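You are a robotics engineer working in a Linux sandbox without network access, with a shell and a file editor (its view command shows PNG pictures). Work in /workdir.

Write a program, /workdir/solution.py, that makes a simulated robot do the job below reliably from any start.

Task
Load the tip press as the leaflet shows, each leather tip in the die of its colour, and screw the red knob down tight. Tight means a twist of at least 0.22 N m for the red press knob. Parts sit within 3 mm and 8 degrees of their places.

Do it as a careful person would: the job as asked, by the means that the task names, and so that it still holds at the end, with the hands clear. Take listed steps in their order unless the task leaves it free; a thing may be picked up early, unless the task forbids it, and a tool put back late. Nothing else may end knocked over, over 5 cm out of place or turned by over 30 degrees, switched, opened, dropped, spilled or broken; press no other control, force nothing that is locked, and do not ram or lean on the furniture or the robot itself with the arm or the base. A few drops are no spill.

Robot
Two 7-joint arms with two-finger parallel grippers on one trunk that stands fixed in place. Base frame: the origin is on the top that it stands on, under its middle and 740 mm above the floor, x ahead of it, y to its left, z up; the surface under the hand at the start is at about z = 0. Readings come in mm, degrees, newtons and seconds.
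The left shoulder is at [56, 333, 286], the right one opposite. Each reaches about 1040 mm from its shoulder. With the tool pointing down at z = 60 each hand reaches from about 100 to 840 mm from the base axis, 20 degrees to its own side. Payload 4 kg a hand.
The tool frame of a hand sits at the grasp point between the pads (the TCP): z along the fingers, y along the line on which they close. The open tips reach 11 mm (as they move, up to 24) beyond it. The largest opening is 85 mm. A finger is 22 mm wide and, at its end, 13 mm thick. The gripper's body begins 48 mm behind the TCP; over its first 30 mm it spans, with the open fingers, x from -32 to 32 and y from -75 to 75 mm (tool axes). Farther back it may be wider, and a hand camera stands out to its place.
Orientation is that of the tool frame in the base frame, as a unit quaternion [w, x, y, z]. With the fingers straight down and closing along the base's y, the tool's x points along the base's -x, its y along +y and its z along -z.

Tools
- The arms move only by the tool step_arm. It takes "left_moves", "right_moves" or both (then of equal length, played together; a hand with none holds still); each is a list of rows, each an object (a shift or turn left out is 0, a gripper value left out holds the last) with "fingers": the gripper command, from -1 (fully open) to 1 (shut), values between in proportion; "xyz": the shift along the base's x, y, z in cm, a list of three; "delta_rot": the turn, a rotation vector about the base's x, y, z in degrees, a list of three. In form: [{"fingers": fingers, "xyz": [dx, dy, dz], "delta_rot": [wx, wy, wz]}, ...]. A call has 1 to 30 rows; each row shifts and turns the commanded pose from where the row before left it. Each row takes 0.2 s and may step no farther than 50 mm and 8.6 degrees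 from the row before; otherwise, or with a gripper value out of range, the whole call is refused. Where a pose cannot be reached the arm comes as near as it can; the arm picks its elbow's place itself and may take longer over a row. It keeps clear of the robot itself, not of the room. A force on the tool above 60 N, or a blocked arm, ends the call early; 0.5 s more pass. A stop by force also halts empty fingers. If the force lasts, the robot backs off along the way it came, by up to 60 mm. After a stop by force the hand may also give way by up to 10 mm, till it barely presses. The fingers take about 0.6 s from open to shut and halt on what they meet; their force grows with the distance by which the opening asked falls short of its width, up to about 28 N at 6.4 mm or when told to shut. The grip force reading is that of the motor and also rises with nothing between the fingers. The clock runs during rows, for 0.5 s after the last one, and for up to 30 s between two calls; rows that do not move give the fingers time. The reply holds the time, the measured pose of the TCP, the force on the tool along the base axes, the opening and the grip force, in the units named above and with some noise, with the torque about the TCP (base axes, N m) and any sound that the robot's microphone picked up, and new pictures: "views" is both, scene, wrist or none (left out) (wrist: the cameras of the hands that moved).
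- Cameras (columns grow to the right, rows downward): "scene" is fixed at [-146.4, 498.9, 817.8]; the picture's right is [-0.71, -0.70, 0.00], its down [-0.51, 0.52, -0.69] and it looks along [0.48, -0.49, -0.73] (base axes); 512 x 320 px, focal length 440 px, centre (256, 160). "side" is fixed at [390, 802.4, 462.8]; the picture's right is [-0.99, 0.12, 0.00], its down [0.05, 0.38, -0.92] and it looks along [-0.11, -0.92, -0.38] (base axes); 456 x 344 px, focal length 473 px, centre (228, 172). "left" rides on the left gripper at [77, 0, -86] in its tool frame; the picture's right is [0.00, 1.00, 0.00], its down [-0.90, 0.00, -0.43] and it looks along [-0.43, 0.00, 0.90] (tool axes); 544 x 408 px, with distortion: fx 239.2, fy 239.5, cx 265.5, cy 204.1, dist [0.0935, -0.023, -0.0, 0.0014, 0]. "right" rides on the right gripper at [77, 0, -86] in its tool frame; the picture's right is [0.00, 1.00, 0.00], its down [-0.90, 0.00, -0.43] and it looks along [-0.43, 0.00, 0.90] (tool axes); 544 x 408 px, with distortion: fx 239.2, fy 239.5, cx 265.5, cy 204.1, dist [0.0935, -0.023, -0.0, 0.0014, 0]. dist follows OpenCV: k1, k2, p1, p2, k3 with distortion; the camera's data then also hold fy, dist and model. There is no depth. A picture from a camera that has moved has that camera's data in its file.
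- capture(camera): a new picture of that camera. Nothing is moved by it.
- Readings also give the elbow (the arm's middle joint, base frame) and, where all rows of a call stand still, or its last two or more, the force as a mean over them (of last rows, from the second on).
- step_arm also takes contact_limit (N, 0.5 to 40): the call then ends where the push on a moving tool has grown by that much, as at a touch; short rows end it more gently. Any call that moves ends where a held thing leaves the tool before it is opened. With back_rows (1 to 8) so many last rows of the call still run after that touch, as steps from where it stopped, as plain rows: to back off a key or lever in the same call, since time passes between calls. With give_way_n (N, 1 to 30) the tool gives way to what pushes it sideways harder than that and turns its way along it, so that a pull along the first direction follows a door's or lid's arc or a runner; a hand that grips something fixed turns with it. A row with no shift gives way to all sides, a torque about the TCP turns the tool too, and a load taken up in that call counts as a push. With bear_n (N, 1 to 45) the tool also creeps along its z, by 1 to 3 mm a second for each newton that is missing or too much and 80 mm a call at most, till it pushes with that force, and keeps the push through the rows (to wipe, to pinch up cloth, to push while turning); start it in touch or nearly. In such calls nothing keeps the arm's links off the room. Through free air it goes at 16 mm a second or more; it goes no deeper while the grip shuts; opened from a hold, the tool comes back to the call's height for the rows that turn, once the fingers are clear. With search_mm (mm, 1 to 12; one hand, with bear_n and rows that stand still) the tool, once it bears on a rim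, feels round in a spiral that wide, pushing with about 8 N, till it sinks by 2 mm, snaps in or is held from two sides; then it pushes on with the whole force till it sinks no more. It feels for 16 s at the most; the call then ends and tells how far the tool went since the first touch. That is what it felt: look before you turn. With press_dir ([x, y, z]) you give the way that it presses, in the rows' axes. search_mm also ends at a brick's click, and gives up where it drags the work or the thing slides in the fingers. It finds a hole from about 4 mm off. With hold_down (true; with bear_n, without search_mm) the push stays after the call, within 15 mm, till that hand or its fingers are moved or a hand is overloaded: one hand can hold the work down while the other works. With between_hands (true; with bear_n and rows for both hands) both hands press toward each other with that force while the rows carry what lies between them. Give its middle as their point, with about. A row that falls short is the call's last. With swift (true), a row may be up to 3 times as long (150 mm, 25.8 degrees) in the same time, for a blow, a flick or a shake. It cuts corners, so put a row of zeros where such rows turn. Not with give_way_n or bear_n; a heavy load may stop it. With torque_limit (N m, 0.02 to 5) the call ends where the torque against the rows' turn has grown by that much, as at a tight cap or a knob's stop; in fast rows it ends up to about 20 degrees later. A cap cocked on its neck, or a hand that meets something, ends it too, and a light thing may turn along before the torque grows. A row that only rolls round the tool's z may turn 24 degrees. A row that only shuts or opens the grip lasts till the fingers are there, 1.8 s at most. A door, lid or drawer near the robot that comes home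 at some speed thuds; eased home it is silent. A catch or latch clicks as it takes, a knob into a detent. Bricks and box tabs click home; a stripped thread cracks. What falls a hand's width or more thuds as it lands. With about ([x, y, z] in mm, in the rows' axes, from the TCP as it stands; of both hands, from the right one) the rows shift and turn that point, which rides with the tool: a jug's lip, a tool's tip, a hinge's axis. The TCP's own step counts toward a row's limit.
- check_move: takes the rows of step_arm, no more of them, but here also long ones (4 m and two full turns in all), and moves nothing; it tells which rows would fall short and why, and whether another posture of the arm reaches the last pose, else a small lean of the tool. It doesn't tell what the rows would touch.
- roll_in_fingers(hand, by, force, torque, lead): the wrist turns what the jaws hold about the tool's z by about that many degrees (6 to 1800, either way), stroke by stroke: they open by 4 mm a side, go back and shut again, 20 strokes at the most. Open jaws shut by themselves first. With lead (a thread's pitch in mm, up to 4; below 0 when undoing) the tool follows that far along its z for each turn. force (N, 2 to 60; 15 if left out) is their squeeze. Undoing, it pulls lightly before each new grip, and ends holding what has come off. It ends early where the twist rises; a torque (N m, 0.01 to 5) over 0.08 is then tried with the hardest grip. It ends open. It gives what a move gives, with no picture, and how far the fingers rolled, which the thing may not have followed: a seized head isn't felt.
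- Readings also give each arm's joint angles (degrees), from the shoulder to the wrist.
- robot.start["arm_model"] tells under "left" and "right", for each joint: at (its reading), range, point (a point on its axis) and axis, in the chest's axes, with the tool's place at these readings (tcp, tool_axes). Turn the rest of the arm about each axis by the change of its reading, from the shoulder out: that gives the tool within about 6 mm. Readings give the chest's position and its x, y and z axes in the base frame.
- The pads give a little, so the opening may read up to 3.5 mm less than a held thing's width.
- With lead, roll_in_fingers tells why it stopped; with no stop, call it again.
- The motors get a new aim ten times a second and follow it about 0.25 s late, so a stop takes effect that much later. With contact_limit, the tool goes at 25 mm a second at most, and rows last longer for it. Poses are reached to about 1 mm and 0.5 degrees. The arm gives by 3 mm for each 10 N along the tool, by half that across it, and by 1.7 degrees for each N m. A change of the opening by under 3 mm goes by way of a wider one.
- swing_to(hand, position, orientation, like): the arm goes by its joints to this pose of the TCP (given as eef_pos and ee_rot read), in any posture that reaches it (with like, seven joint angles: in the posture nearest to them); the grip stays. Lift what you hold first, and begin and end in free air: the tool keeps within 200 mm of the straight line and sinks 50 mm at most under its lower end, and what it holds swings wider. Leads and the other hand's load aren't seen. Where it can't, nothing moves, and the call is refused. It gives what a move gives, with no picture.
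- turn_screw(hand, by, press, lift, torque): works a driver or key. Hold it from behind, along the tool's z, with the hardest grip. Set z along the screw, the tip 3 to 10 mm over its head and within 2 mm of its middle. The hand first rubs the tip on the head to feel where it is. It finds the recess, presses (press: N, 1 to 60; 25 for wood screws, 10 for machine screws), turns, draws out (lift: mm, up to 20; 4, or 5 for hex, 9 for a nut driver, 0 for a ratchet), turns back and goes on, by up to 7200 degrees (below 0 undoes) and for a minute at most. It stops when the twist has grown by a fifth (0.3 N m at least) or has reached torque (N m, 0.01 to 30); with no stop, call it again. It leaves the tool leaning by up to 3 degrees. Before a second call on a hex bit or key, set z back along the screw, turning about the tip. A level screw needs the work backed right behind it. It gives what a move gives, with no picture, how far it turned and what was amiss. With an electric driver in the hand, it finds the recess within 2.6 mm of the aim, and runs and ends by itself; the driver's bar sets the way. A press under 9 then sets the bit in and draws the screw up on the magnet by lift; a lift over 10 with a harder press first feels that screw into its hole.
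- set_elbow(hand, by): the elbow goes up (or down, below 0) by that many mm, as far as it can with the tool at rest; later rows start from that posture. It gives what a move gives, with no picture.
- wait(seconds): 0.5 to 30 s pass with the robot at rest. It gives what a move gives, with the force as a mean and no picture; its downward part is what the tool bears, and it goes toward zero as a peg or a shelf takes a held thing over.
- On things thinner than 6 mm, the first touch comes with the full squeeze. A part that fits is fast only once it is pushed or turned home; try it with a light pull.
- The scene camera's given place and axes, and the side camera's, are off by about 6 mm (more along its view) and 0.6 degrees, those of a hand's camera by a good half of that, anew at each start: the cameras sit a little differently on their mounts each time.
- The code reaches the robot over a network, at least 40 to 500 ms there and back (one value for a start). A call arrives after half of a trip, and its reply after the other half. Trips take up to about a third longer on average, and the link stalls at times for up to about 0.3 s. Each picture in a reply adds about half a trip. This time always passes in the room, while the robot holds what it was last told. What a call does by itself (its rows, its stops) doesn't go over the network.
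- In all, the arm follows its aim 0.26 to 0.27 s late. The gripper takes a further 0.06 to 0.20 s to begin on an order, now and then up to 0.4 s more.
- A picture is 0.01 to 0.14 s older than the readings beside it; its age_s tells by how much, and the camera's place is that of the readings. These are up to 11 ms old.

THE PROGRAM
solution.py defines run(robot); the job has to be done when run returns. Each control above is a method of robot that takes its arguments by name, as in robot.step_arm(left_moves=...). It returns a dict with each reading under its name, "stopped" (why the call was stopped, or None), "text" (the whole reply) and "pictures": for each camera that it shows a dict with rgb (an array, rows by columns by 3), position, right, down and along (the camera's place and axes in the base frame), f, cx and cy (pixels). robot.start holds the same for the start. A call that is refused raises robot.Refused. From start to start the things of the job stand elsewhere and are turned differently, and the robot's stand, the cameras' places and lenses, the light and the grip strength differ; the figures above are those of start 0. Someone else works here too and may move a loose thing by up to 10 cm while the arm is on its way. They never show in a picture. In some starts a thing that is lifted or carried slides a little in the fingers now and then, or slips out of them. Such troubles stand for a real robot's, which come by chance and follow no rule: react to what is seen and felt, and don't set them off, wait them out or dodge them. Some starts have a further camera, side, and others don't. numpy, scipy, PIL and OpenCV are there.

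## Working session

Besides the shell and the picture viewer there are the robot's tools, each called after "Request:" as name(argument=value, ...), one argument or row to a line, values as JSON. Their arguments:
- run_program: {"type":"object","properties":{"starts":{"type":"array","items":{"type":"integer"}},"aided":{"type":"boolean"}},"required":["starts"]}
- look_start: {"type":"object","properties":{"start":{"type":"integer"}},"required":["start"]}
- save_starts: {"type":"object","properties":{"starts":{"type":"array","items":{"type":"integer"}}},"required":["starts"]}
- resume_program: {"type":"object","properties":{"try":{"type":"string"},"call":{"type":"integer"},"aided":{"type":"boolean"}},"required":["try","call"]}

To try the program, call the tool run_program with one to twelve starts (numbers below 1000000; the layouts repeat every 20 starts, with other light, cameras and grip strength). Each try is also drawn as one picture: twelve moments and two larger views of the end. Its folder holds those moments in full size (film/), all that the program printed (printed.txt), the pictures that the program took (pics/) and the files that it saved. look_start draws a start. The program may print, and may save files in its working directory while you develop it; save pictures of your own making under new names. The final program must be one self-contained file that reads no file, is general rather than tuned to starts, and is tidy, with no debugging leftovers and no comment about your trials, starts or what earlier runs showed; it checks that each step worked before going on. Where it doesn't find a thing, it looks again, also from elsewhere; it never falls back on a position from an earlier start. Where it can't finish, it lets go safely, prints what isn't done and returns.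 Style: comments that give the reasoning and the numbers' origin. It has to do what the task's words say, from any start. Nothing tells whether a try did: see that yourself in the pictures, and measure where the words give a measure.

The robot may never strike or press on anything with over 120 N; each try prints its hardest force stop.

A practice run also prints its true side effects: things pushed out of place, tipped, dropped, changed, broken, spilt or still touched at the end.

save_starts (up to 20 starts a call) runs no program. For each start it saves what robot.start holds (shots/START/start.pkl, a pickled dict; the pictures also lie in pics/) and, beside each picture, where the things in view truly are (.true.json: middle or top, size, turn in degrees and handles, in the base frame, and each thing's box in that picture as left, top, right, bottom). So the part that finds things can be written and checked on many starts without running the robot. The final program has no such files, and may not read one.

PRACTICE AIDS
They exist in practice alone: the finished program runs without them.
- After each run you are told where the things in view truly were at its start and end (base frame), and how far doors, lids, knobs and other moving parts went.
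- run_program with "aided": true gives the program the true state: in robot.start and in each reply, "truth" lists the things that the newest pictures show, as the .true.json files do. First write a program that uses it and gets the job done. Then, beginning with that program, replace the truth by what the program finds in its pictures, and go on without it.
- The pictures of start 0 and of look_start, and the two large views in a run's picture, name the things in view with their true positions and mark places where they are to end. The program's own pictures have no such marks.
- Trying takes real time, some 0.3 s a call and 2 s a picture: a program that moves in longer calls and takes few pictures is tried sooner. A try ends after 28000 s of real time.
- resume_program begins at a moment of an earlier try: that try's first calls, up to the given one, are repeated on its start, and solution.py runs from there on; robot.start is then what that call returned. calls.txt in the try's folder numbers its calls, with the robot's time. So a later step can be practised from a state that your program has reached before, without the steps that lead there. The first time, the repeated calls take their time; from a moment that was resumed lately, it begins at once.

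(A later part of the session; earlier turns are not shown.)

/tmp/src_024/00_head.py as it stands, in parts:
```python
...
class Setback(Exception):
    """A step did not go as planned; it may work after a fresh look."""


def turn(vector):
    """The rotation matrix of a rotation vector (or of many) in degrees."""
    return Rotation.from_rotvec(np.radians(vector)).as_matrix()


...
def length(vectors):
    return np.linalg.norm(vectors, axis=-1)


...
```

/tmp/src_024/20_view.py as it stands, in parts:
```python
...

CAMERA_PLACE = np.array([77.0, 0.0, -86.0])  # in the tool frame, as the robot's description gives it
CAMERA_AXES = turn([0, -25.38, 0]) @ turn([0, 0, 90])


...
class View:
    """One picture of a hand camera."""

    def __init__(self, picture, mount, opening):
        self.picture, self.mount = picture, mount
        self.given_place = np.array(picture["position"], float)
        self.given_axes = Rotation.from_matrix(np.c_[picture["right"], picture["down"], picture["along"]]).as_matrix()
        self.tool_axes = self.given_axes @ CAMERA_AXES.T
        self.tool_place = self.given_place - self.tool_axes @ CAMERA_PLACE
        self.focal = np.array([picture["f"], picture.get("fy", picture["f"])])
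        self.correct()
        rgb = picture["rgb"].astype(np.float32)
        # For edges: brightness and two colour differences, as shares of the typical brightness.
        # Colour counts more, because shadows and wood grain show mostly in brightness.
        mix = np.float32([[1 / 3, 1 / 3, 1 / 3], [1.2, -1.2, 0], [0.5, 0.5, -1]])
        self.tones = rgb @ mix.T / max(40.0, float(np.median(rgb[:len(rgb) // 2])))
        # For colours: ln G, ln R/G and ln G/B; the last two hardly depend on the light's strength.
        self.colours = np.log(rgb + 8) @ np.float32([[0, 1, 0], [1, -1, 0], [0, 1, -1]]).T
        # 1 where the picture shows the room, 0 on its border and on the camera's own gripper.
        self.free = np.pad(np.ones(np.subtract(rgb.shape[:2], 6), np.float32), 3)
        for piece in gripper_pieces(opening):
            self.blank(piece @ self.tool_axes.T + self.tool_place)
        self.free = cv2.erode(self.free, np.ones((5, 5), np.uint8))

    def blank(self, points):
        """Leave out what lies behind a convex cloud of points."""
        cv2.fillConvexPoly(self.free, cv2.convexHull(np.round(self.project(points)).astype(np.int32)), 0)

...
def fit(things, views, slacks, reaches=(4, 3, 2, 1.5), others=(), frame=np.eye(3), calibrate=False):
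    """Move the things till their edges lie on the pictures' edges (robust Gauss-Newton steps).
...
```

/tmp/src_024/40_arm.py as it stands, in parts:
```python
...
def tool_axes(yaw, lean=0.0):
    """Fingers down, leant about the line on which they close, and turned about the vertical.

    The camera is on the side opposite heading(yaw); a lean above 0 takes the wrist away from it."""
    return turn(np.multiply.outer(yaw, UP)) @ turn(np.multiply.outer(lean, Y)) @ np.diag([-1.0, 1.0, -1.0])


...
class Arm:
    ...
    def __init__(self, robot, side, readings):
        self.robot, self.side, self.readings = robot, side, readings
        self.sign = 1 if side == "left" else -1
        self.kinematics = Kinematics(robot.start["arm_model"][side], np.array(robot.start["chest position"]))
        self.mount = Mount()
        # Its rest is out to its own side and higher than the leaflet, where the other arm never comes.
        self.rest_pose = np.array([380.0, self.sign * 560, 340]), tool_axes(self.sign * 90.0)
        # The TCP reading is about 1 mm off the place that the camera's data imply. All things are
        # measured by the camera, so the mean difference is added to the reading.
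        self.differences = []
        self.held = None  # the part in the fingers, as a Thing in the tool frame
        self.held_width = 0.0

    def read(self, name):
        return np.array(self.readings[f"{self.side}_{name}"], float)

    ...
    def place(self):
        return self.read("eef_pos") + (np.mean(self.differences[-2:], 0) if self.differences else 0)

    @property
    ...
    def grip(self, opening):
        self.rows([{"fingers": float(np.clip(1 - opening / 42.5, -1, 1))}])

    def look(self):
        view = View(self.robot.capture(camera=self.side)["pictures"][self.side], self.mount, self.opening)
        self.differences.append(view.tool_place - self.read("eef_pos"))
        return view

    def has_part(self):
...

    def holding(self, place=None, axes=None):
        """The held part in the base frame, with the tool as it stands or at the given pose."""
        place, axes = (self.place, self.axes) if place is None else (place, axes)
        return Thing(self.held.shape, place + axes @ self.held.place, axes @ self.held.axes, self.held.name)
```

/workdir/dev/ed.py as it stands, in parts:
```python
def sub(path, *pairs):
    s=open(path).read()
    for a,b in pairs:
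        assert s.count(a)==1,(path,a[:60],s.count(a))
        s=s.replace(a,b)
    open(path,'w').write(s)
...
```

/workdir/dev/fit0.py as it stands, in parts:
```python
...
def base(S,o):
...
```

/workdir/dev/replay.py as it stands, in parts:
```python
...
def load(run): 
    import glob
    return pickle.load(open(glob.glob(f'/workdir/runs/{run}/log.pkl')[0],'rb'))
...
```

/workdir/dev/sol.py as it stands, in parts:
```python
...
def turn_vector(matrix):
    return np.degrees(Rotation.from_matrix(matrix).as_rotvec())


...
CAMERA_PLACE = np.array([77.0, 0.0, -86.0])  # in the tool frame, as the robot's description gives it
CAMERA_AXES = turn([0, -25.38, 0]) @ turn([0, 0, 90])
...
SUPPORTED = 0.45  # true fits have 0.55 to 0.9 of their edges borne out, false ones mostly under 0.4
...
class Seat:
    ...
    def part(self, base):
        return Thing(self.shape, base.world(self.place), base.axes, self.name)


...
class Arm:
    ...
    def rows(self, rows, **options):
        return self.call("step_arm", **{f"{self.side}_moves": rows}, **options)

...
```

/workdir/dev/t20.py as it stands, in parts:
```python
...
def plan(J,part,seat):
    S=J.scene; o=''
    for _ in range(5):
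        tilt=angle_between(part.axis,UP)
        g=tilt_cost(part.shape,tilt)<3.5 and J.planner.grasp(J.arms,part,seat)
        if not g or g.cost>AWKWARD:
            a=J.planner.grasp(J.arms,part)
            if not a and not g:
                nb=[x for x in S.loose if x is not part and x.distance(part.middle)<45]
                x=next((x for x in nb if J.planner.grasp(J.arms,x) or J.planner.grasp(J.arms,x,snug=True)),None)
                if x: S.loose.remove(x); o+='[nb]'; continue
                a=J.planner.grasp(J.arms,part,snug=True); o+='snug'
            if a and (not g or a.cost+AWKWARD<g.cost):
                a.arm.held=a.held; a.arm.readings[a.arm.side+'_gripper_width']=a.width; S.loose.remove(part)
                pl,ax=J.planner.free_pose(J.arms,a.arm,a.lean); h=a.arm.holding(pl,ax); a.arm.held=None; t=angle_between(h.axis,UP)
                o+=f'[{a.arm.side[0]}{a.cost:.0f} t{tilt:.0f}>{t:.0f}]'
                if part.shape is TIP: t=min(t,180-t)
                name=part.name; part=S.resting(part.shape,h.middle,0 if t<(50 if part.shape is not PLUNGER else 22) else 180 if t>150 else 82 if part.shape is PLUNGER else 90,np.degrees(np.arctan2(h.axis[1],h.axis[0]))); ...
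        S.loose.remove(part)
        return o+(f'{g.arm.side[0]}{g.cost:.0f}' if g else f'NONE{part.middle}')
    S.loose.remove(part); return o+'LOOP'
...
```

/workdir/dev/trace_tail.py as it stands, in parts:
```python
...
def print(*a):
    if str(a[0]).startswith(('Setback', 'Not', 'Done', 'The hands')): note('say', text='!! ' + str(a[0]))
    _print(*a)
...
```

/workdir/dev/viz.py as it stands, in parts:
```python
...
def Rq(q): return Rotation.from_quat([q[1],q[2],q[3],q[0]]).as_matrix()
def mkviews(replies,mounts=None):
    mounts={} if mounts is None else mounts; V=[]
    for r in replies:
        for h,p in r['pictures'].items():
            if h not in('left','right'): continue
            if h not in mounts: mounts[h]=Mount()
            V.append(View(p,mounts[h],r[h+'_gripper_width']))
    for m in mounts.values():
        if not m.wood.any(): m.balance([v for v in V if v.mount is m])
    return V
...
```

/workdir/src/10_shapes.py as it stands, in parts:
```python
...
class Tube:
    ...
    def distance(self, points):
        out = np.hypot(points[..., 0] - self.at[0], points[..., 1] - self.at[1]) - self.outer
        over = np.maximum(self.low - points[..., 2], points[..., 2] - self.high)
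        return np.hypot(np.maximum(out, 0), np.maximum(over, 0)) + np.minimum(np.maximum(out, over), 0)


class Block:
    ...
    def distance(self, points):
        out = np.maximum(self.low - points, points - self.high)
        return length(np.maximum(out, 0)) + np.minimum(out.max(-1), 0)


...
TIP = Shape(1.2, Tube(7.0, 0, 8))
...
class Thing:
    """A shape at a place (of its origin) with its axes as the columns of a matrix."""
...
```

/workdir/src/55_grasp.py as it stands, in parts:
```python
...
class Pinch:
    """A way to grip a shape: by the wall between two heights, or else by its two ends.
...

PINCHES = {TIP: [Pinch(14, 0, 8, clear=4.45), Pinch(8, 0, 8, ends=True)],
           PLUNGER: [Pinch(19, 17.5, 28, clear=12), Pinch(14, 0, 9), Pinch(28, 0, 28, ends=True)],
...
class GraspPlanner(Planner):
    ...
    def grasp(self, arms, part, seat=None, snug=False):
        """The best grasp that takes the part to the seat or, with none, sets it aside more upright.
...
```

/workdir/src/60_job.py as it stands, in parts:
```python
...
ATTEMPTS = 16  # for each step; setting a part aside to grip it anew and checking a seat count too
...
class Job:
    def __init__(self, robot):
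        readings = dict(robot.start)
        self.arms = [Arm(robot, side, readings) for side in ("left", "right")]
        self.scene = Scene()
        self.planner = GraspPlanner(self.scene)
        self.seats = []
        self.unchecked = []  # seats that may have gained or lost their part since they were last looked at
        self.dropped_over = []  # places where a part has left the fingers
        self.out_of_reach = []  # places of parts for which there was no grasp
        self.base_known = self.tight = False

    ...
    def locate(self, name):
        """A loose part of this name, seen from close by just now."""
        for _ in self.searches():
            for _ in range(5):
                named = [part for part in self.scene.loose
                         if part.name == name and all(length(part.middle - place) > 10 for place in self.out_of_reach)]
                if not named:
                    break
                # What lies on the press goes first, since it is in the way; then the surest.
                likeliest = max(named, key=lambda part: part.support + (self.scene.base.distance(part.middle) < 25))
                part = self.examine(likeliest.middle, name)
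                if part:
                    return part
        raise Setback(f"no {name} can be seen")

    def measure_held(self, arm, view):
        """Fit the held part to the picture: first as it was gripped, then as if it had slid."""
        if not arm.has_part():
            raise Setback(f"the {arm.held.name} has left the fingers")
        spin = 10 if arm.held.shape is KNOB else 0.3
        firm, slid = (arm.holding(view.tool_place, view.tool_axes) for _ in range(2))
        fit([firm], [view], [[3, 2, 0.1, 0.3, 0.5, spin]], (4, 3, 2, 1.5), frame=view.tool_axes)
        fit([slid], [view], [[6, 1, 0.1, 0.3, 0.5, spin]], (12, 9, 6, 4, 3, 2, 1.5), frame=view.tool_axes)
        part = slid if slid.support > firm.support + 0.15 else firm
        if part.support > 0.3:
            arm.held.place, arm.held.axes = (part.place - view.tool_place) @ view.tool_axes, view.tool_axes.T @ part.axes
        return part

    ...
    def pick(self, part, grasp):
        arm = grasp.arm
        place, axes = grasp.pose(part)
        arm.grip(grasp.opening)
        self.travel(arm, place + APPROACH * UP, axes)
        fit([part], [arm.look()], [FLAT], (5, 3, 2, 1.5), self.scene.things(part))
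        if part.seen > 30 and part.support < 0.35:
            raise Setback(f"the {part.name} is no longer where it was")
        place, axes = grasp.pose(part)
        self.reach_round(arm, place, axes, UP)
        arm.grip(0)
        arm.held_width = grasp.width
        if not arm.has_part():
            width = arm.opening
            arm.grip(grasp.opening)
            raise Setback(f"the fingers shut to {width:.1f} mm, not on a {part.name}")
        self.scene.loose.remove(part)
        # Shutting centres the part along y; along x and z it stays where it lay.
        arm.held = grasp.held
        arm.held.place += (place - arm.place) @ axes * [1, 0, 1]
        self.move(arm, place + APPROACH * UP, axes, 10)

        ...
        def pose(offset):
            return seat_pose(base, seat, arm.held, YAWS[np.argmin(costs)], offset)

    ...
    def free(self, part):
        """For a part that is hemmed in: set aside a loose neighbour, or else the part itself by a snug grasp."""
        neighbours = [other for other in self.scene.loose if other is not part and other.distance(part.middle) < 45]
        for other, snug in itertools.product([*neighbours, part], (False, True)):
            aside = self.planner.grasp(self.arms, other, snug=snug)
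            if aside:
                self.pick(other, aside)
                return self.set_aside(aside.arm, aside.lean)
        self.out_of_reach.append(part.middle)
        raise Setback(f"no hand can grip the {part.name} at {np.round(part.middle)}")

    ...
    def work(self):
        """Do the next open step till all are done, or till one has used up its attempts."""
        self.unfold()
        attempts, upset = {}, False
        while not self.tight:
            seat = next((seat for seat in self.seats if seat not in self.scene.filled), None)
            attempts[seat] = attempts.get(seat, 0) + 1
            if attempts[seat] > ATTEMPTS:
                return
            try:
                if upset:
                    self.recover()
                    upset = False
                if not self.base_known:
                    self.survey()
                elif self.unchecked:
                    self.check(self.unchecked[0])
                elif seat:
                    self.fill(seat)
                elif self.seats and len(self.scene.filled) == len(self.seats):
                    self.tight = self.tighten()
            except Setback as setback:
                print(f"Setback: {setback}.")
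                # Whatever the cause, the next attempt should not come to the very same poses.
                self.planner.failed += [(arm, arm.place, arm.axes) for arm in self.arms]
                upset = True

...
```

View /workdir/pics/a.png

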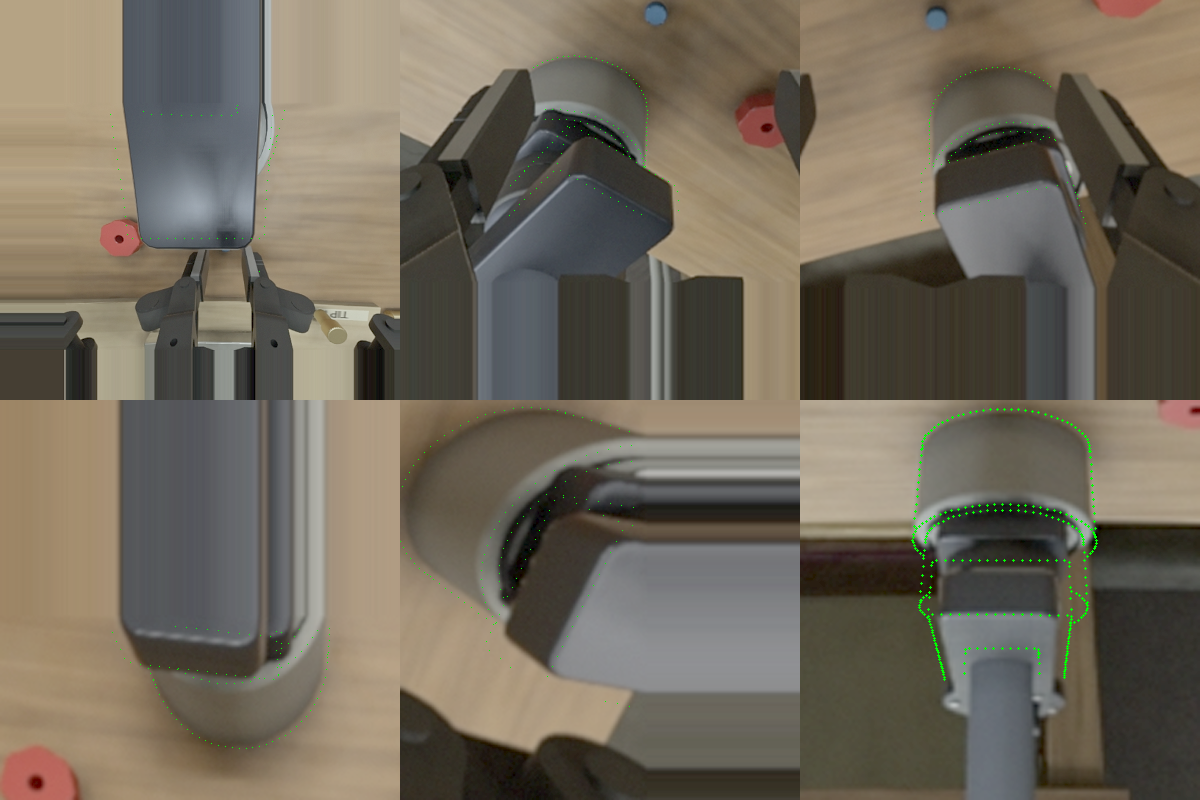

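```bash
cd /workdir/dev; cat calls.py; python3 calls.py 026_start139 86 92 | cut -c1-220;  python3 calls.py 026_start139 105 110 | cut -c1-220; python3 calls.py 026_start139 294 299 | cut -c1-220; python3 calls.py 026_start139 312 317 | cut -c1-220;python3 calls.py 026_start139 331 336 | cut -c1-220
```

```text
import sys,pickle,numpy as np
np.set_printoptions(precision=1,suppress=True,linewidth=200)
L=[e for e in pickle.load(open(f'/workdir/runs/{sys.argv[1]}/log.pkl','rb')) if e[0]!='note']
a,b=int(sys.argv[2]),int(sys.argv[3]); full=len(sys.argv)>4
for i in range(a,b+1):
    n,k,r=L[i]
    if n=='step_arm':
        h='left' if 'left_moves' in k else 'right'; rows=k[h+'_moves']; s=np.sum([x.get('xyz',[0,0,0]) for x in rows],0)*10
        print(i,h[0],len(rows),'rows',s,*[round(42.5*(1-x['fingers']),1) for x in rows if 'fingers' in x][:1],{q[:4]:v for q,v in k.items() if 'moves' not in q and q!='press_dir'} or '','t',r.get('t'),'pos',np.array(r[h+'_eef_pos']),'F',np.array(r[h+'_ft_force']),'w',r[h+'_gripper_width'],'J',np.round(r[h+'_joint angles']).astype(int),(r.get('stopped') or '')[(0 if full else 30):200 if full else 60])
        if full and sys.argv[4]=='2': print('   ',r['text'][:900])
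    else: print(i,n,{q:v for q,v in k.items() if q not in('like','orientation')},r.get('t'),(r.get('stopped') or '')[:200])
86 capture {'camera': 'right'} None 
87 r 2 rows [  0.1   1.7 -14.3]  t 251.8 pos [ 88.4 149.2  59.4] F [ 0.1 -0.5  0.1] w 27.6 J [ 85  41  -2  98   2  42 -14] 
88 r 7 rows [  0.2  -0.9 -22.8] {'cont': 4.0} t 254.0 pos [ 88.1 148.4  37.2] F [-0.2 -0.9 -0.5] w 27.6 J [ 85  43  -2  99   2  38 -13] 
89 r 4 rows [ 0.5 -0.1 -4.6] {'cont': 4.0} t 255.6 pos [ 89.4 147.2  32.9] F [0.3 0.6 0.4] w 27.6 J [ 85  43  -2 100   2  37 -13] 
90 r 4 rows [-0.8  1.1 -3.3] {'cont': 4.0} t 257.3 pos [ 88.3 149.8  29.8] F [ 0.3  0.  -0.7] w 27.6 J [ 85  44  -2  99   2  38 -14] 
91 r 1 rows [0 0 0] 0.0  t 258.7 pos [ 88.  150.3  31.7] F [-0.1  0.6  4. ] w 0.0 J [ 86  44  -2  99   2  38 -14] 
92 r 1 rows [0 0 0] 28.0  t 259.9 pos [ 88.7 149.4  30.5] F [ 1.5 -1.2  1.8] w 28.0 J [ 86  44  -2  99   2  38 -14] 
105 r 3 rows [  0.5  -2.9 -15.6]  t 296.2 pos [ 95.1 144.4  58.9] F [0.  0.4 0.2] w 27.3 J [ 103   42   28  100  -27   44 -107] 
106 r 7 rows [  0.1   1.2 -22.2] {'cont': 4.0} t 298.4 pos [ 95.9 145.7  37.3] F [-0.5 -0.9 -0.2] w 27.3 J [ 102   45   26  100  -28   42 -106] 
107 r 4 rows [-0.7 -0.1 -4.6] {'cont': 4.0} t 300.1 pos [ 95.7 145.8  32.8] F [-0.8 -0.3 -0.5] w 27.3 J [ 102   45   26  100  -28   41 -106] 
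108 r 4 rows [-0.5 -0.2 -3.1] {'cont': 4.0} t 301.7 pos [ 94.8 145.9  29.8] F [-0.7  0.2 -0.3] w 27.3 J [ 102   45   26  101  -28   41 -106] 
109 r 1 rows [0 0 0] 0.0  t 303.1 pos [ 94.8 146.   29.9] F [-0.2  0.2  0.6] w 13.1 J [ 102   45   26  101  -28   41 -106] 
110 r 6 rows [ 0.4 -0.4 44.8]  t 305.2 pos [ 94.6 144.6  74.9] F [ 0.8 -0.1 -0.1] w 13.1 J [ 104   41   28  100  -25   46 -108] 
294 r 3 rows [  1.2  -1.1 -16.1]  t 792.6 pos [100.6  85.1  60.4] F [-0.7 -0.4 -0.1] w 28.0 J [102  36  25 112 -24  37 -61] 
295 r 7 rows [  0.8   0.4 -23.6] {'cont': 4.0} t 794.8 pos [101.1  85.6  35.9] F [-0.1 -0.7 -0.6] w 28.0 J [100  39  22 112 -26  33 -60] 
296 r 3 rows [ 0.3 -0.1 -3.1] {'cont': 4.0} t 796.3 pos [101.7  86.   32.5] F [ 0.1 -0.5 -0.4] w 28.0 J [100  40  22 112 -26  33 -60] 
297 r 3 rows [-0.3 -0.5 -2.7] {'cont': 4.0} t 797.7 pos [101.1  86.   30. ] F [-0.3 -0.8  0.2] w 28.0 J [ 99  40  22 112 -27  32 -59] 
298 r 1 rows [0 0 0] 0.0  t 799.2 pos [101.4  85.9  31.9] F [ 0.7 -1.6  5.9] w 0.1 J [ 99  40  22 112 -27  33 -59] 
299 r 1 rows [0 0 0] 28.0  t 800.8 pos [101.3  85.7  31.8] F [-0.4  0.   0.7] w 27.8 J [ 99  40  22 112 -27  33 -59] 
312 r 3 rows [ -1.    2.  -16.4]  t 851.7 pos [106.4 101.8  57.8] F [-0.4 -1.1  0.5] w 27.5 J [ 80  37  -6 107   6  36  31] 
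313 r 7 rows [ -0.6  -1.  -20.9] {'cont': 4.0} t 853.9 pos [105.8 100.8  36.6] F [0.3 0.  0.3] w 27.5 J [ 80  39  -6 109   7  32  30] 
314 r 3 rows [-0.   0.  -3.7] {'cont': 4.0} t 855.4 pos [105.7 101.   33.3] F [-0.6  0.2  0.9] w 27.5 J [ 80  40  -6 108   6  32  30] 
315 r 4 rows [ 0.1 -0.2 -3.4] {'cont': 4.0} t 857.0 pos [105.8 100.9  30.3] F [-0.3  0.4 -0.2] w 27.5 J [ 80  40  -6 108   7  32  30] 
316 r 1 rows [0 0 0] 0.0  t 858.7 pos [105.7 100.6  31.9] F [-0.6  0.   4.2] w 0.1 J [ 80  40  -6 109   7  31  30] 
317 r 1 rows [0 0 0] 28.0  t 859.9 pos [105.3 100.8  31.2] F [-0.8  0.5  4.1] w 28.1 J [ 80  40  -6 109   7  31  30] 
331 r 3 rows [  0.9  -1.2 -16. ]  t 901.2 pos [118.1 103.7  59.6] F [-0.1  0.3  0.1] w 27.6 J [  92   37   14  108  -14   37 -114] 
332 r 7 rows [  0.8   0.7 -22.8] {'cont': 4.0} t 903.4 pos [119.4 104.9  36.6] F [-0.3 -0.8 -0.5] w 27.6 J [  91   40   13  108  -16   34 -113] 
333 r 3 rows [-0.5 -0.5 -3.8] {'cont': 4.0} t 904.9 pos [119.7 104.   33.3] F [ 0.  -0.6  0. ] w 27.6 J [  92   40   14  108  -15   34 -113] 
334 r 4 rows [-0.8  0.4 -3.5] {'cont': 4.0} t 906.5 pos [118.6 104.3  29.6] F [-0.8  0.2  0. ] w 27.6 J [  91   41   13  108  -16   33 -113] 
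335 r 1 rows [0 0 0] 0.0  t 907.7 pos [118.7 104.4  28.6] F [0.5 0.2 0.1] w 13.8 J [  91   41   13  108  -16   32 -113] 
336 r 6 rows [ 0.2 -0.  46.2]  t 909.8 pos [118.3 104.9  76. ] F [0.6 0.6 0.9] w 13.8 J [  92   36   15  106  -14   40 -114] 
```

```bash
cd /workdir/dev; cat > t33.py <<'E'
import sys,pickle,glob,re,numpy as np
from sol import *
np.set_printoptions(precision=1,suppress=True,linewidth=200)
for f in sorted(sum([glob.glob(f'/workdir/runs/{p}_*/log.pkl') for p in sys.argv[1:]],[])):
    L=pickle.load(open(f,'rb')); o=[]; pos={}; diff={}; name=None; feels=[]; cur=None
    for n,k,r in L:
        if n=='note':
            if k['tag']=='say' and k['text'].startswith('located'):
                m=re.match(r'located (.*) \[(.*)\] tilt (\d+)',k['text']); name=m[1]; z=float(m[2].split()[2]); tilt=int(m[3])
            if k['tag']=='feel' and 'tip' in k['name']: feels.append((k['at'][2],pos[k['side']][2]))
            if k['tag']=='say' and k['text'].startswith('seated') and feels:
                o[-1]+=' rim%.1f d%.1f n%d z%.1f'%(feels[0][0],feels[0][0]-feels[-1][0],len(feels),feels[-1][1]-38); feels=[]
            continue
        if n=='capture':
            h=k['camera']; p=r['pictures'][h]; A=np.c_[p['right'],p['down'],p['along']]@CAMERA_AXES.T; diff[h]=(np.array(p['position'])-A@CAMERA_PLACE-pos[h])[2]
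        if n=='step_arm':
            h='left' if 'left_moves' in k else 'right'; rows=k[h+'_moves']
            if rows[0].get('fingers')==1 and name and 'tip' in name and tilt<5 and pos[h][2]<50 and abs(r[h+'_ee_rot'][0])+abs(r[h+'_ee_rot'][3])<.03:
                g=0 if z<9 else 9; o.append('%s df%.1f h%.1f%+.1f %s'%(h[0],diff[h],pos[h][2]-g,r[h+'_eef_pos'][2]-pos[h][2],'' if r[h+'_gripper_width']>5 else 'MISS'))
        for h in('left','right'):
            if h+'_eef_pos' in r: pos[h]=np.array(r[h+'_eef_pos'])
    print(f.split('/')[-2][-3:],' | '.join(o))
E
python3 t33.py 024 025 026 | cut -c1-230
```

```text
rt0 r df0.5 h28.3+0.3  rim1.2 d4.0 n2 z25.4 | r df0.5 h27.3+0.2  rim1.3 d3.3 n3 z25.2 | l df0.3 h29.2-0.1  rim1.8 d4.6 n2 z25.4
t16 l df0.6 h28.7+0.0 MISS | l df0.5 h27.6+0.1  rim1.1 d3.4 n2 z18.7 | l df-0.0 h28.8+0.2  | r df0.8 h27.5+0.0  rim1.1 d2.9 n2 z22.7 | r df0.4 h27.7+0.1  rim1.9 d3.5 n2 z23.3
t18 r df0.8 h27.9-0.1  rim1.1 d3.2 n2 z25.3 | r df0.5 h28.5-0.3  rim1.5 d3.7 n2 z25.4 | r df0.6 h28.1+0.2  rim1.9 d3.9 n3 z25.2
rt4 r df0.5 h28.6+0.1  rim2.3 d4.6 n2 z25.1 | l df0.3 h27.9+0.2  rim1.1 d3.6 n2 z25.3 | r df0.4 h27.8+0.0  rim2.1 d3.2 n3 z25.3
rt7 r df1.0 h28.5+0.1  rim1.0 d4.2 n2 z25.2 | l df0.1 h28.1+0.2  rim2.3 d4.4 n2 z25.2 | l df0.2 h28.5+0.0  rim1.6 d4.0 n3 z25.3
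rt8 l df0.4 h28.5+0.0  rim2.0 d4.4 n2 z25.4 | l df0.6 h28.9+0.0  rim0.9 d4.5 n2 z25.1 | l df0.4 h28.2+0.4  rim1.7 d4.3 n3 z25.2
106 l df0.2 h27.2+0.0  rim1.9 d2.1 n2 z26.4 | r df0.7 h27.6+0.2  rim1.3 d3.1 n2 z25.2 | l df0.4 h27.5+0.2  rim2.0 d3.3 n2 z25.5
109 l df0.5 h28.5+0.1  | l df0.3 h28.3+0.1  rim1.7 d3.9 n3 z25.3 | r df0.7 h27.4+0.1  rim1.5 d3.2 n4 z25.3 | r df0.7 h26.9+0.0  rim1.2 d2.7 n3 z25.2
113 r df0.7 h27.9+0.1  rim1.8 d4.0 n2 z25.0 | r df0.7 h28.7-0.2  rim2.2 d4.2 n3 z25.4 | r df0.4 h28.0+0.3  rim1.8 d3.9 n2 z25.2
115 l df0.2 h28.5-0.1  rim2.0 d4.1 n3 z25.3 | l df0.5 h29.3+2.4 MISS | r df0.5 h28.7+0.4  rim2.4 d4.8 n2 z25.2 | l df0.4 h28.8+0.2  rim2.6 d4.8 n3 z25.3
117 r df0.6 h28.1+0.3  rim1.3 d3.8 n4 z25.4 | l df0.5 h28.8+0.2  rim1.6 d4.4 n2 z25.3 | l df0.5 h29.1-1.1  rim1.7 d3.4 n2 z25.4
119 r df0.4 h27.1+1.1  rim1.3 d3.7 n3 z25.3
120 r df0.9 h27.9+0.3  rim1.5 d3.8 n3 z25.4 | r df0.6 h28.8+0.0  rim1.8 d4.5 n2 z25.2 | l df0.5 h27.7+0.2  rim2.3 d3.9 n3 z25.1
121 l df0.4 h27.6+0.5  rim1.4 d3.5 n2 z25.2 | r df0.9 h28.4+0.2  | r df0.9 h28.4+0.0  rim2.3 d4.1 n3 z25.2 | l df0.4 h28.8+0.1  rim2.4 d4.8 n2 z25.0
122 r df0.5 h28.1+0.7  rim1.8 d4.4 n2 z25.2 | r df0.3 h28.0+0.0  | l df0.5 h27.3+0.3  rim1.7 d3.3 n2 z25.4 | l df0.3 h29.0+0.3  | r df0.4 h27.8+0.1  rim1.9 d3.2 n2 z25.4
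123 l df0.2 h28.8+0.3  rim1.3 d5.0 n2 z25.1 | r df0.4 h28.5+0.2  rim1.4 d4.4 n2 z25.2 | l df0.2 h28.2-0.2  rim1.8 d3.8 n3 z25.1
124 r df0.7 h28.3+0.2  rim1.8 d4.3 n2 z25.2 rim1.4 d3.2 n2 z25.4 | l df0.7 h28.1+0.3  rim2.1 d4.2 n2 z25.3
125 l df0.9 h27.3+0.0  | r df1.0 h28.0-0.2  rim1.2 d3.5 n3 z20.9 | r df0.3 h27.9+0.1  rim2.0 d3.5 n2 z19.2 | r df0.9 h27.9+0.1  rim1.6 d3.6 n2 z22.7
127 r df0.8 h28.0+0.4  rim1.9 d2.5 n2 z27.2 | l df0.4 h27.3+0.0  rim1.9 d3.3 n3 z25.3 | l df0.4 h27.5+0.1  rim2.2 d3.4 n3 z25.2
128 l df0.3 h29.0+0.0  rim1.9 d5.0 n2 z25.3 | l df0.1 h28.9+0.3  rim2.1 d5.0 n3 z24.9 | r df0.4 h27.9+0.2  rim1.7 d3.6 n2 z25.3
130 r df0.6 h28.0+0.0  rim2.1 d3.8 n2 z24.3 | l df0.4 h28.1+0.2  rim1.6 d4.1 n2 z23.5 | r df0.8 h27.1+0.2  rim1.9 d3.0 n2 z24.6
131 l df-0.2 h29.0-0.1  rim1.3 d4.2 n2 z25.1 | r df0.6 h28.5-0.1  | l df-0.1 h28.9+0.1  rim1.8 d4.6 n3 z25.3 | l df-0.1 h28.5+0.1  rim1.5 d4.1 n3 z25.4
132 l df0.0 h28.2-0.2  rim1.3 d3.7 n2 z23.8 | l df0.4 h28.4+0.3  rim1.4 d4.4 n2 z24.1 | r df0.9 h28.1+0.1  rim2.2 d4.0 n2 z20.2
139 r df-1.2 h29.8+1.9 MISS | r df-0.9 h29.8+0.1  rim1.8 d5.9 n2 z25.1 | r df-1.3 h29.6+0.4  rim1.7 d5.8 n3 z25.2 | l df0.4 h28.7+0.1  | r df-1.2 h30.0+1.9 MISS | r df-1.4 h30.3+1.6 MISS | r df-1.2 h29.6-1.0  rim2.4 d4.3 n3 z25.3
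```

```bash
cd /workdir/dev; cat > t34.py <<'E'
import sys,pickle,glob,re,numpy as np
from sol import *
np.set_printoptions(precision=2,suppress=True,linewidth=200)
for f in sorted(sum([glob.glob(f'/workdir/runs/{p}/log.pkl') for p in sys.argv[1:]],[])):
    L=pickle.load(open(f,'rb')); D={'left':[],'right':[]}; pos={}; rot={}
    st=L[0][2]
    for n,k,r in L:
        if n=='capture':
            h=k['camera']; p=r['pictures'][h]; A=np.c_[p['right'],p['down'],p['along']]@CAMERA_AXES.T; D[h].append((np.array(p['position'])-A@CAMERA_PLACE-pos[h],A,turn_vector(rot[h].T@A)))
        for h in('left','right'):
            if h+'_eef_pos' in r: pos[h]=np.array(r[h+'_eef_pos']); rot[h]=Rotation.from_quat(np.roll(r[h+'_ee_rot'],-1)).as_matrix()
    sv=[e for e in L if e[0]=='note' and e[1]['tag']=='survey'][0][1]
    for h,m in zip(D,sv['mounts']):
        d=np.concatenate([x[0] for x in D[h]]); M=np.vstack([np.c_[np.eye(3),x[1]] for x in D[h]])
        s=np.linalg.lstsq(M,d,rcond=None)[0]
        print(f.split('/')[-2][-3:],h[0],len(D[h]),'base',s[:3],'tool',s[3:],'res',(d-M@s).reshape(-1,3).std(0),'rot',np.mean([x[2] for x in D[h]],0),'mount',m[0][:3])
E
python3 t34.py '026_start13*' 025_start119 026_start127| cut -c1-200
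```

```text
119 l 27 base [-0.28 -0.81  0.03] tool [-0.37 -0.08 -0.36] res [0.13 0.13 0.18] rot [ 0.03 -0.09  0.  ] mount [-0.44 -4.78  0.62]
119 r 45 base [ 0.38 -0.    0.19] tool [-0.33 -0.02 -0.4 ] res [0.13 0.15 0.18] rot [-0.04 -0.11 -0.  ] mount [ 1.71 -2.44  3.23]
127 l 41 base [0.54 0.96 0.43] tool [-0.37 -0.08  0.04] res [0.15 0.13 0.17] rot [-0.   -0.12  0.02] mount [ 1.88 -0.48 -2.92]
127 r 35 base [-0.51  0.12  0.38] tool [-0.35 -0.06 -0.29] res [0.16 0.15 0.17] rot [-0.03 -0.07  0.02] mount [ 1.38 -0.36 -3.7 ]
130 l 44 base [-0.54 -0.79  0.06] tool [-0.36 -0.02 -0.36] res [0.15 0.14 0.15] rot [ 0.01 -0.1  -0.02] mount [ 2.26 -1.37 -0.81]
130 r 36 base [0.56 0.   0.29] tool [-0.37  0.05 -0.39] res [0.13 0.14 0.17] rot [ 0.01 -0.1  -0.  ] mount [-0.58  1.19 -0.77]
131 l 82 base [-0.27  0.63  0.15] tool [0.56 0.01 0.25] res [0.15 0.17 0.15] rot [ 0.01 -0.08 -0.01] mount [0.62 4.14 2.37]
131 r 24 base [-0.31 -0.4   0.56] tool [-0.33  0.02 -0.01] res [0.17 0.16 0.17] rot [ 0.04 -0.1  -0.01] mount [-1.11 -1.39 -3.86]
132 l 44 base [-0.81 -0.01  0.02] tool [-0.31  0.08 -0.36] res [0.19 0.13 0.18] rot [ 0.01 -0.09 -0.05] mount [ 3.05 -0.25  4.25]
132 r 32 base [ 0.31 -0.5   0.56] tool [-0.33  0.06 -0.13] res [0.16 0.19 0.16] rot [-0.01 -0.14 -0.04] mount [-0.86  0.75  3.89]
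139 l 29 base [-0.93 -0.13 -0.08] tool [-0.4  -0.07 -0.47] res [0.16 0.19 0.19] rot [-0.02 -0.14  0.03] mount [-1.33 -4.59 -2.07]
139 r 78 base [ 0.31 -0.27  0.41] tool [-1.17 -0.01  1.55] res [0.14 0.17 0.18] rot [ 0.02 -0.09  0.02] mount [  2.65   1.94 -11.11]
```

```bash
cd /workdir; PYTHONPATH=dev python3 - <<'E'
from ed import *
sub('src/40_arm.py',
('''        # The TCP reading is about 1 mm off the place that the camera's data imply. All things are
        # measured by the camera, so the mean difference is added to the reading.
        self.differences = []
''',''),
('''        return self.read("eef_pos") + (np.mean(self.differences[-2:], 0) if self.differences else 0)
''','''        return self.read("eef_pos")
'''),
('''        view = View(self.robot.capture(camera=self.side)["pictures"][self.side], self.mount, self.opening)
        self.differences.append(view.tool_place - self.read("eef_pos"))
        return view
''','''        picture = self.robot.capture(camera=self.side)["pictures"][self.side]
        return View(picture, self.mount, self.place, self.axes, self.opening)
'''),
('''    def holding(self, place=None, axes=None):
        """The held part in the base frame, with the tool as it stands or at the given pose."""
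        place, axes = (self.place, self.axes) if place is None else (place, axes)
        return Thing(self.held.shape, place + axes @ self.held.place, axes @ self.held.axes, self.held.name)
''','''    def holding(self):
        """The held part in the base frame."""
        return Thing(self.held.shape, self.place + self.axes @ self.held.place, self.axes @ self.held.axes, self.held.name)
'''))
sub('src/20_view.py',
('''CAMERA_PLACE = np.array([77.0, 0.0, -86.0])  # in the tool frame, as the robot's description gives it
CAMERA_AXES = turn([0, -25.38, 0]) @ turn([0, 0, 90])
''','''CAMERA_PLACE = np.array([77.0, 0.0, -86.0])  # in the tool frame; for planning, as pictures bring their own
'''),
('''    def __init__(self, picture, mount, opening):
        self.picture, self.mount = picture, mount
''','''    def __init__(self, picture, mount, tool_place, tool_axes, opening):
        self.picture, self.mount, self.tool_axes = picture, mount, tool_axes
'''),
('''        self.tool_axes = self.given_axes @ CAMERA_AXES.T
        self.tool_place = self.given_place - self.tool_axes @ CAMERA_PLACE
''',''),
('self.blank(piece @ self.tool_axes.T + self.tool_place)','self.blank(piece @ tool_axes.T + tool_place)'))
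sub('src/55_grasp.py',('Pinch(14, 0, 8, clear=4.45)','Pinch(14, 0, 8, clear=3.4)'),
('PINCHES = {TIP','''# A tip's 8 mm are shared out: the pads ride off it with under 3 mm, and over 2 mm must go into the die.
PINCHES = {TIP'''))
sub('src/00_head.py',('''    """A step did not go as planned; it may work after a fresh look."""
''','''    """A step did not go as planned; it may work after a fresh look."""

    def __init__(self, reason, attempts=1):
        super().__init__(reason)
        self.attempts = attempts  # how many of the step's attempts it uses up
'''))
sub('src/60_job.py',
('''        self.out_of_reach = []  # places of parts for which there was no grasp
''','''        self.missed = []  # places where a part was seen but could not be taken, once for each time
'''),
('''                named = [part for part in self.scene.loose
                         if part.name == name and all(length(part.middle - place) > 10 for place in self.out_of_reach)]
                if not named:
                    break
                # What lies on the press goes first, since it is in the way; then the surest.
                likeliest = max(named, key=lambda part: part.support + (self.scene.base.distance(part.middle) < 25))
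''','''                named = [part for part in self.scene.loose
                         if part.name == name and sum(length(part.middle - place) < 8 for place in self.missed) < 2]
                if not named:
                    break
                # The surest goes first, or one on the press, where it is in the way. That has to be
                # beyond doubt, since the dies, the stud and their shadows can feign a part.
                likeliest = max(named, key=lambda part: part.support + (
                    part.support > SUPPORTED + 0.1 and self.scene.base.distance(part.middle) < 25))
'''),
('''        raise Setback(f"no {name} can be seen")
''','''        self.missed.clear()
        raise Setback(f"no {name} can be found that a hand could take", ATTEMPTS // 3)
'''),
('''        firm, slid = (arm.holding(view.tool_place, view.tool_axes) for _ in range(2))
        fit([firm], [view], [[3, 2, 0.1, 0.3, 0.5, spin]], (4, 3, 2, 1.5), frame=view.tool_axes)
        fit([slid], [view], [[6, 1, 0.1, 0.3, 0.5, spin]], (12, 9, 6, 4, 3, 2, 1.5), frame=view.tool_axes)
''','''        firm, slid = arm.holding(), arm.holding()
        fit([firm], [view], [[3, 2, 0.1, 0.3, 0.5, spin]], (4, 3, 2, 1.5), frame=arm.axes)
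        fit([slid], [view], [[6, 1, 0.1, 0.3, 0.5, spin]], (12, 9, 6, 4, 3, 2, 1.5), frame=arm.axes)
'''),
('(part.place - view.tool_place) @ view.tool_axes, view.tool_axes.T @ part.axes','(part.place - arm.place) @ arm.axes, arm.axes.T @ part.axes'),
('''            arm.grip(grasp.opening)
            raise''','''            arm.grip(grasp.opening)
            self.missed.append(part.middle)
            raise'''),
('self.out_of_reach.append(part.middle)','self.missed.append(part.middle)'),
('''            attempts[seat] = attempts.get(seat, 0) + 1
            if attempts[seat] > ATTEMPTS:
''','''            attempts[seat] = attempts.get(seat, 0) + 1
            if attempts[seat] > ATTEMPTS:
'''),
('''                # Whatever the cause,''','''                attempts[seat] += setback.attempts - 1
                # Whatever the cause,'''))
sub('dev/viz.py',("V.append(View(p,mounts[h],r[h+'_gripper_width']))","V.append(View(p,mounts[h],np.array(r[h+'_eef_pos']),Rq(r[h+'_ee_rot']),r[h+'_gripper_width']))"))
sub('dev/t20.py',("h=a.arm.holding(pl,ax)","h=Thing(a.held.shape,pl+ax@a.held.place,ax@a.held.axes)"))
E
./build.sh dev/log_tail.py dev/trace_tail.py; grep -n "tool_place\|CAMERA_AXES\|differences\|out_of_reach" src/*; cd dev; python3 t20.py 19 6 2>&1 | cut -c1-250; for r in 026_start139 026_start131 026_start122; do python3 show.py $r | grep "held shift" | awk '{print $NF}' | sort -n | head -5 | tr '\n' ' '; done
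```

```text
src/20_view.py:34:    def __init__(self, picture, mount, tool_place, tool_axes, opening):
src/20_view.py:41:        # For edges: brightness and two colour differences, as shares of the typical brightness.
src/20_view.py:50:            self.blank(piece @ tool_axes.T + tool_place)
19: r4 r8 l4 [r13 t82>90][r3 t82>0]r1 r1 none r2 l1 7s
6: [l7 t90>30]r4 r4 l6 [r4 t82>0]r1 r3 r2 l4 r2 6s
0.46 0.47 0.5 0.51 0.51 0.57 0.58 0.58 0.58 0.59 0.34 0.38 0.47 0.56 0.56 
```

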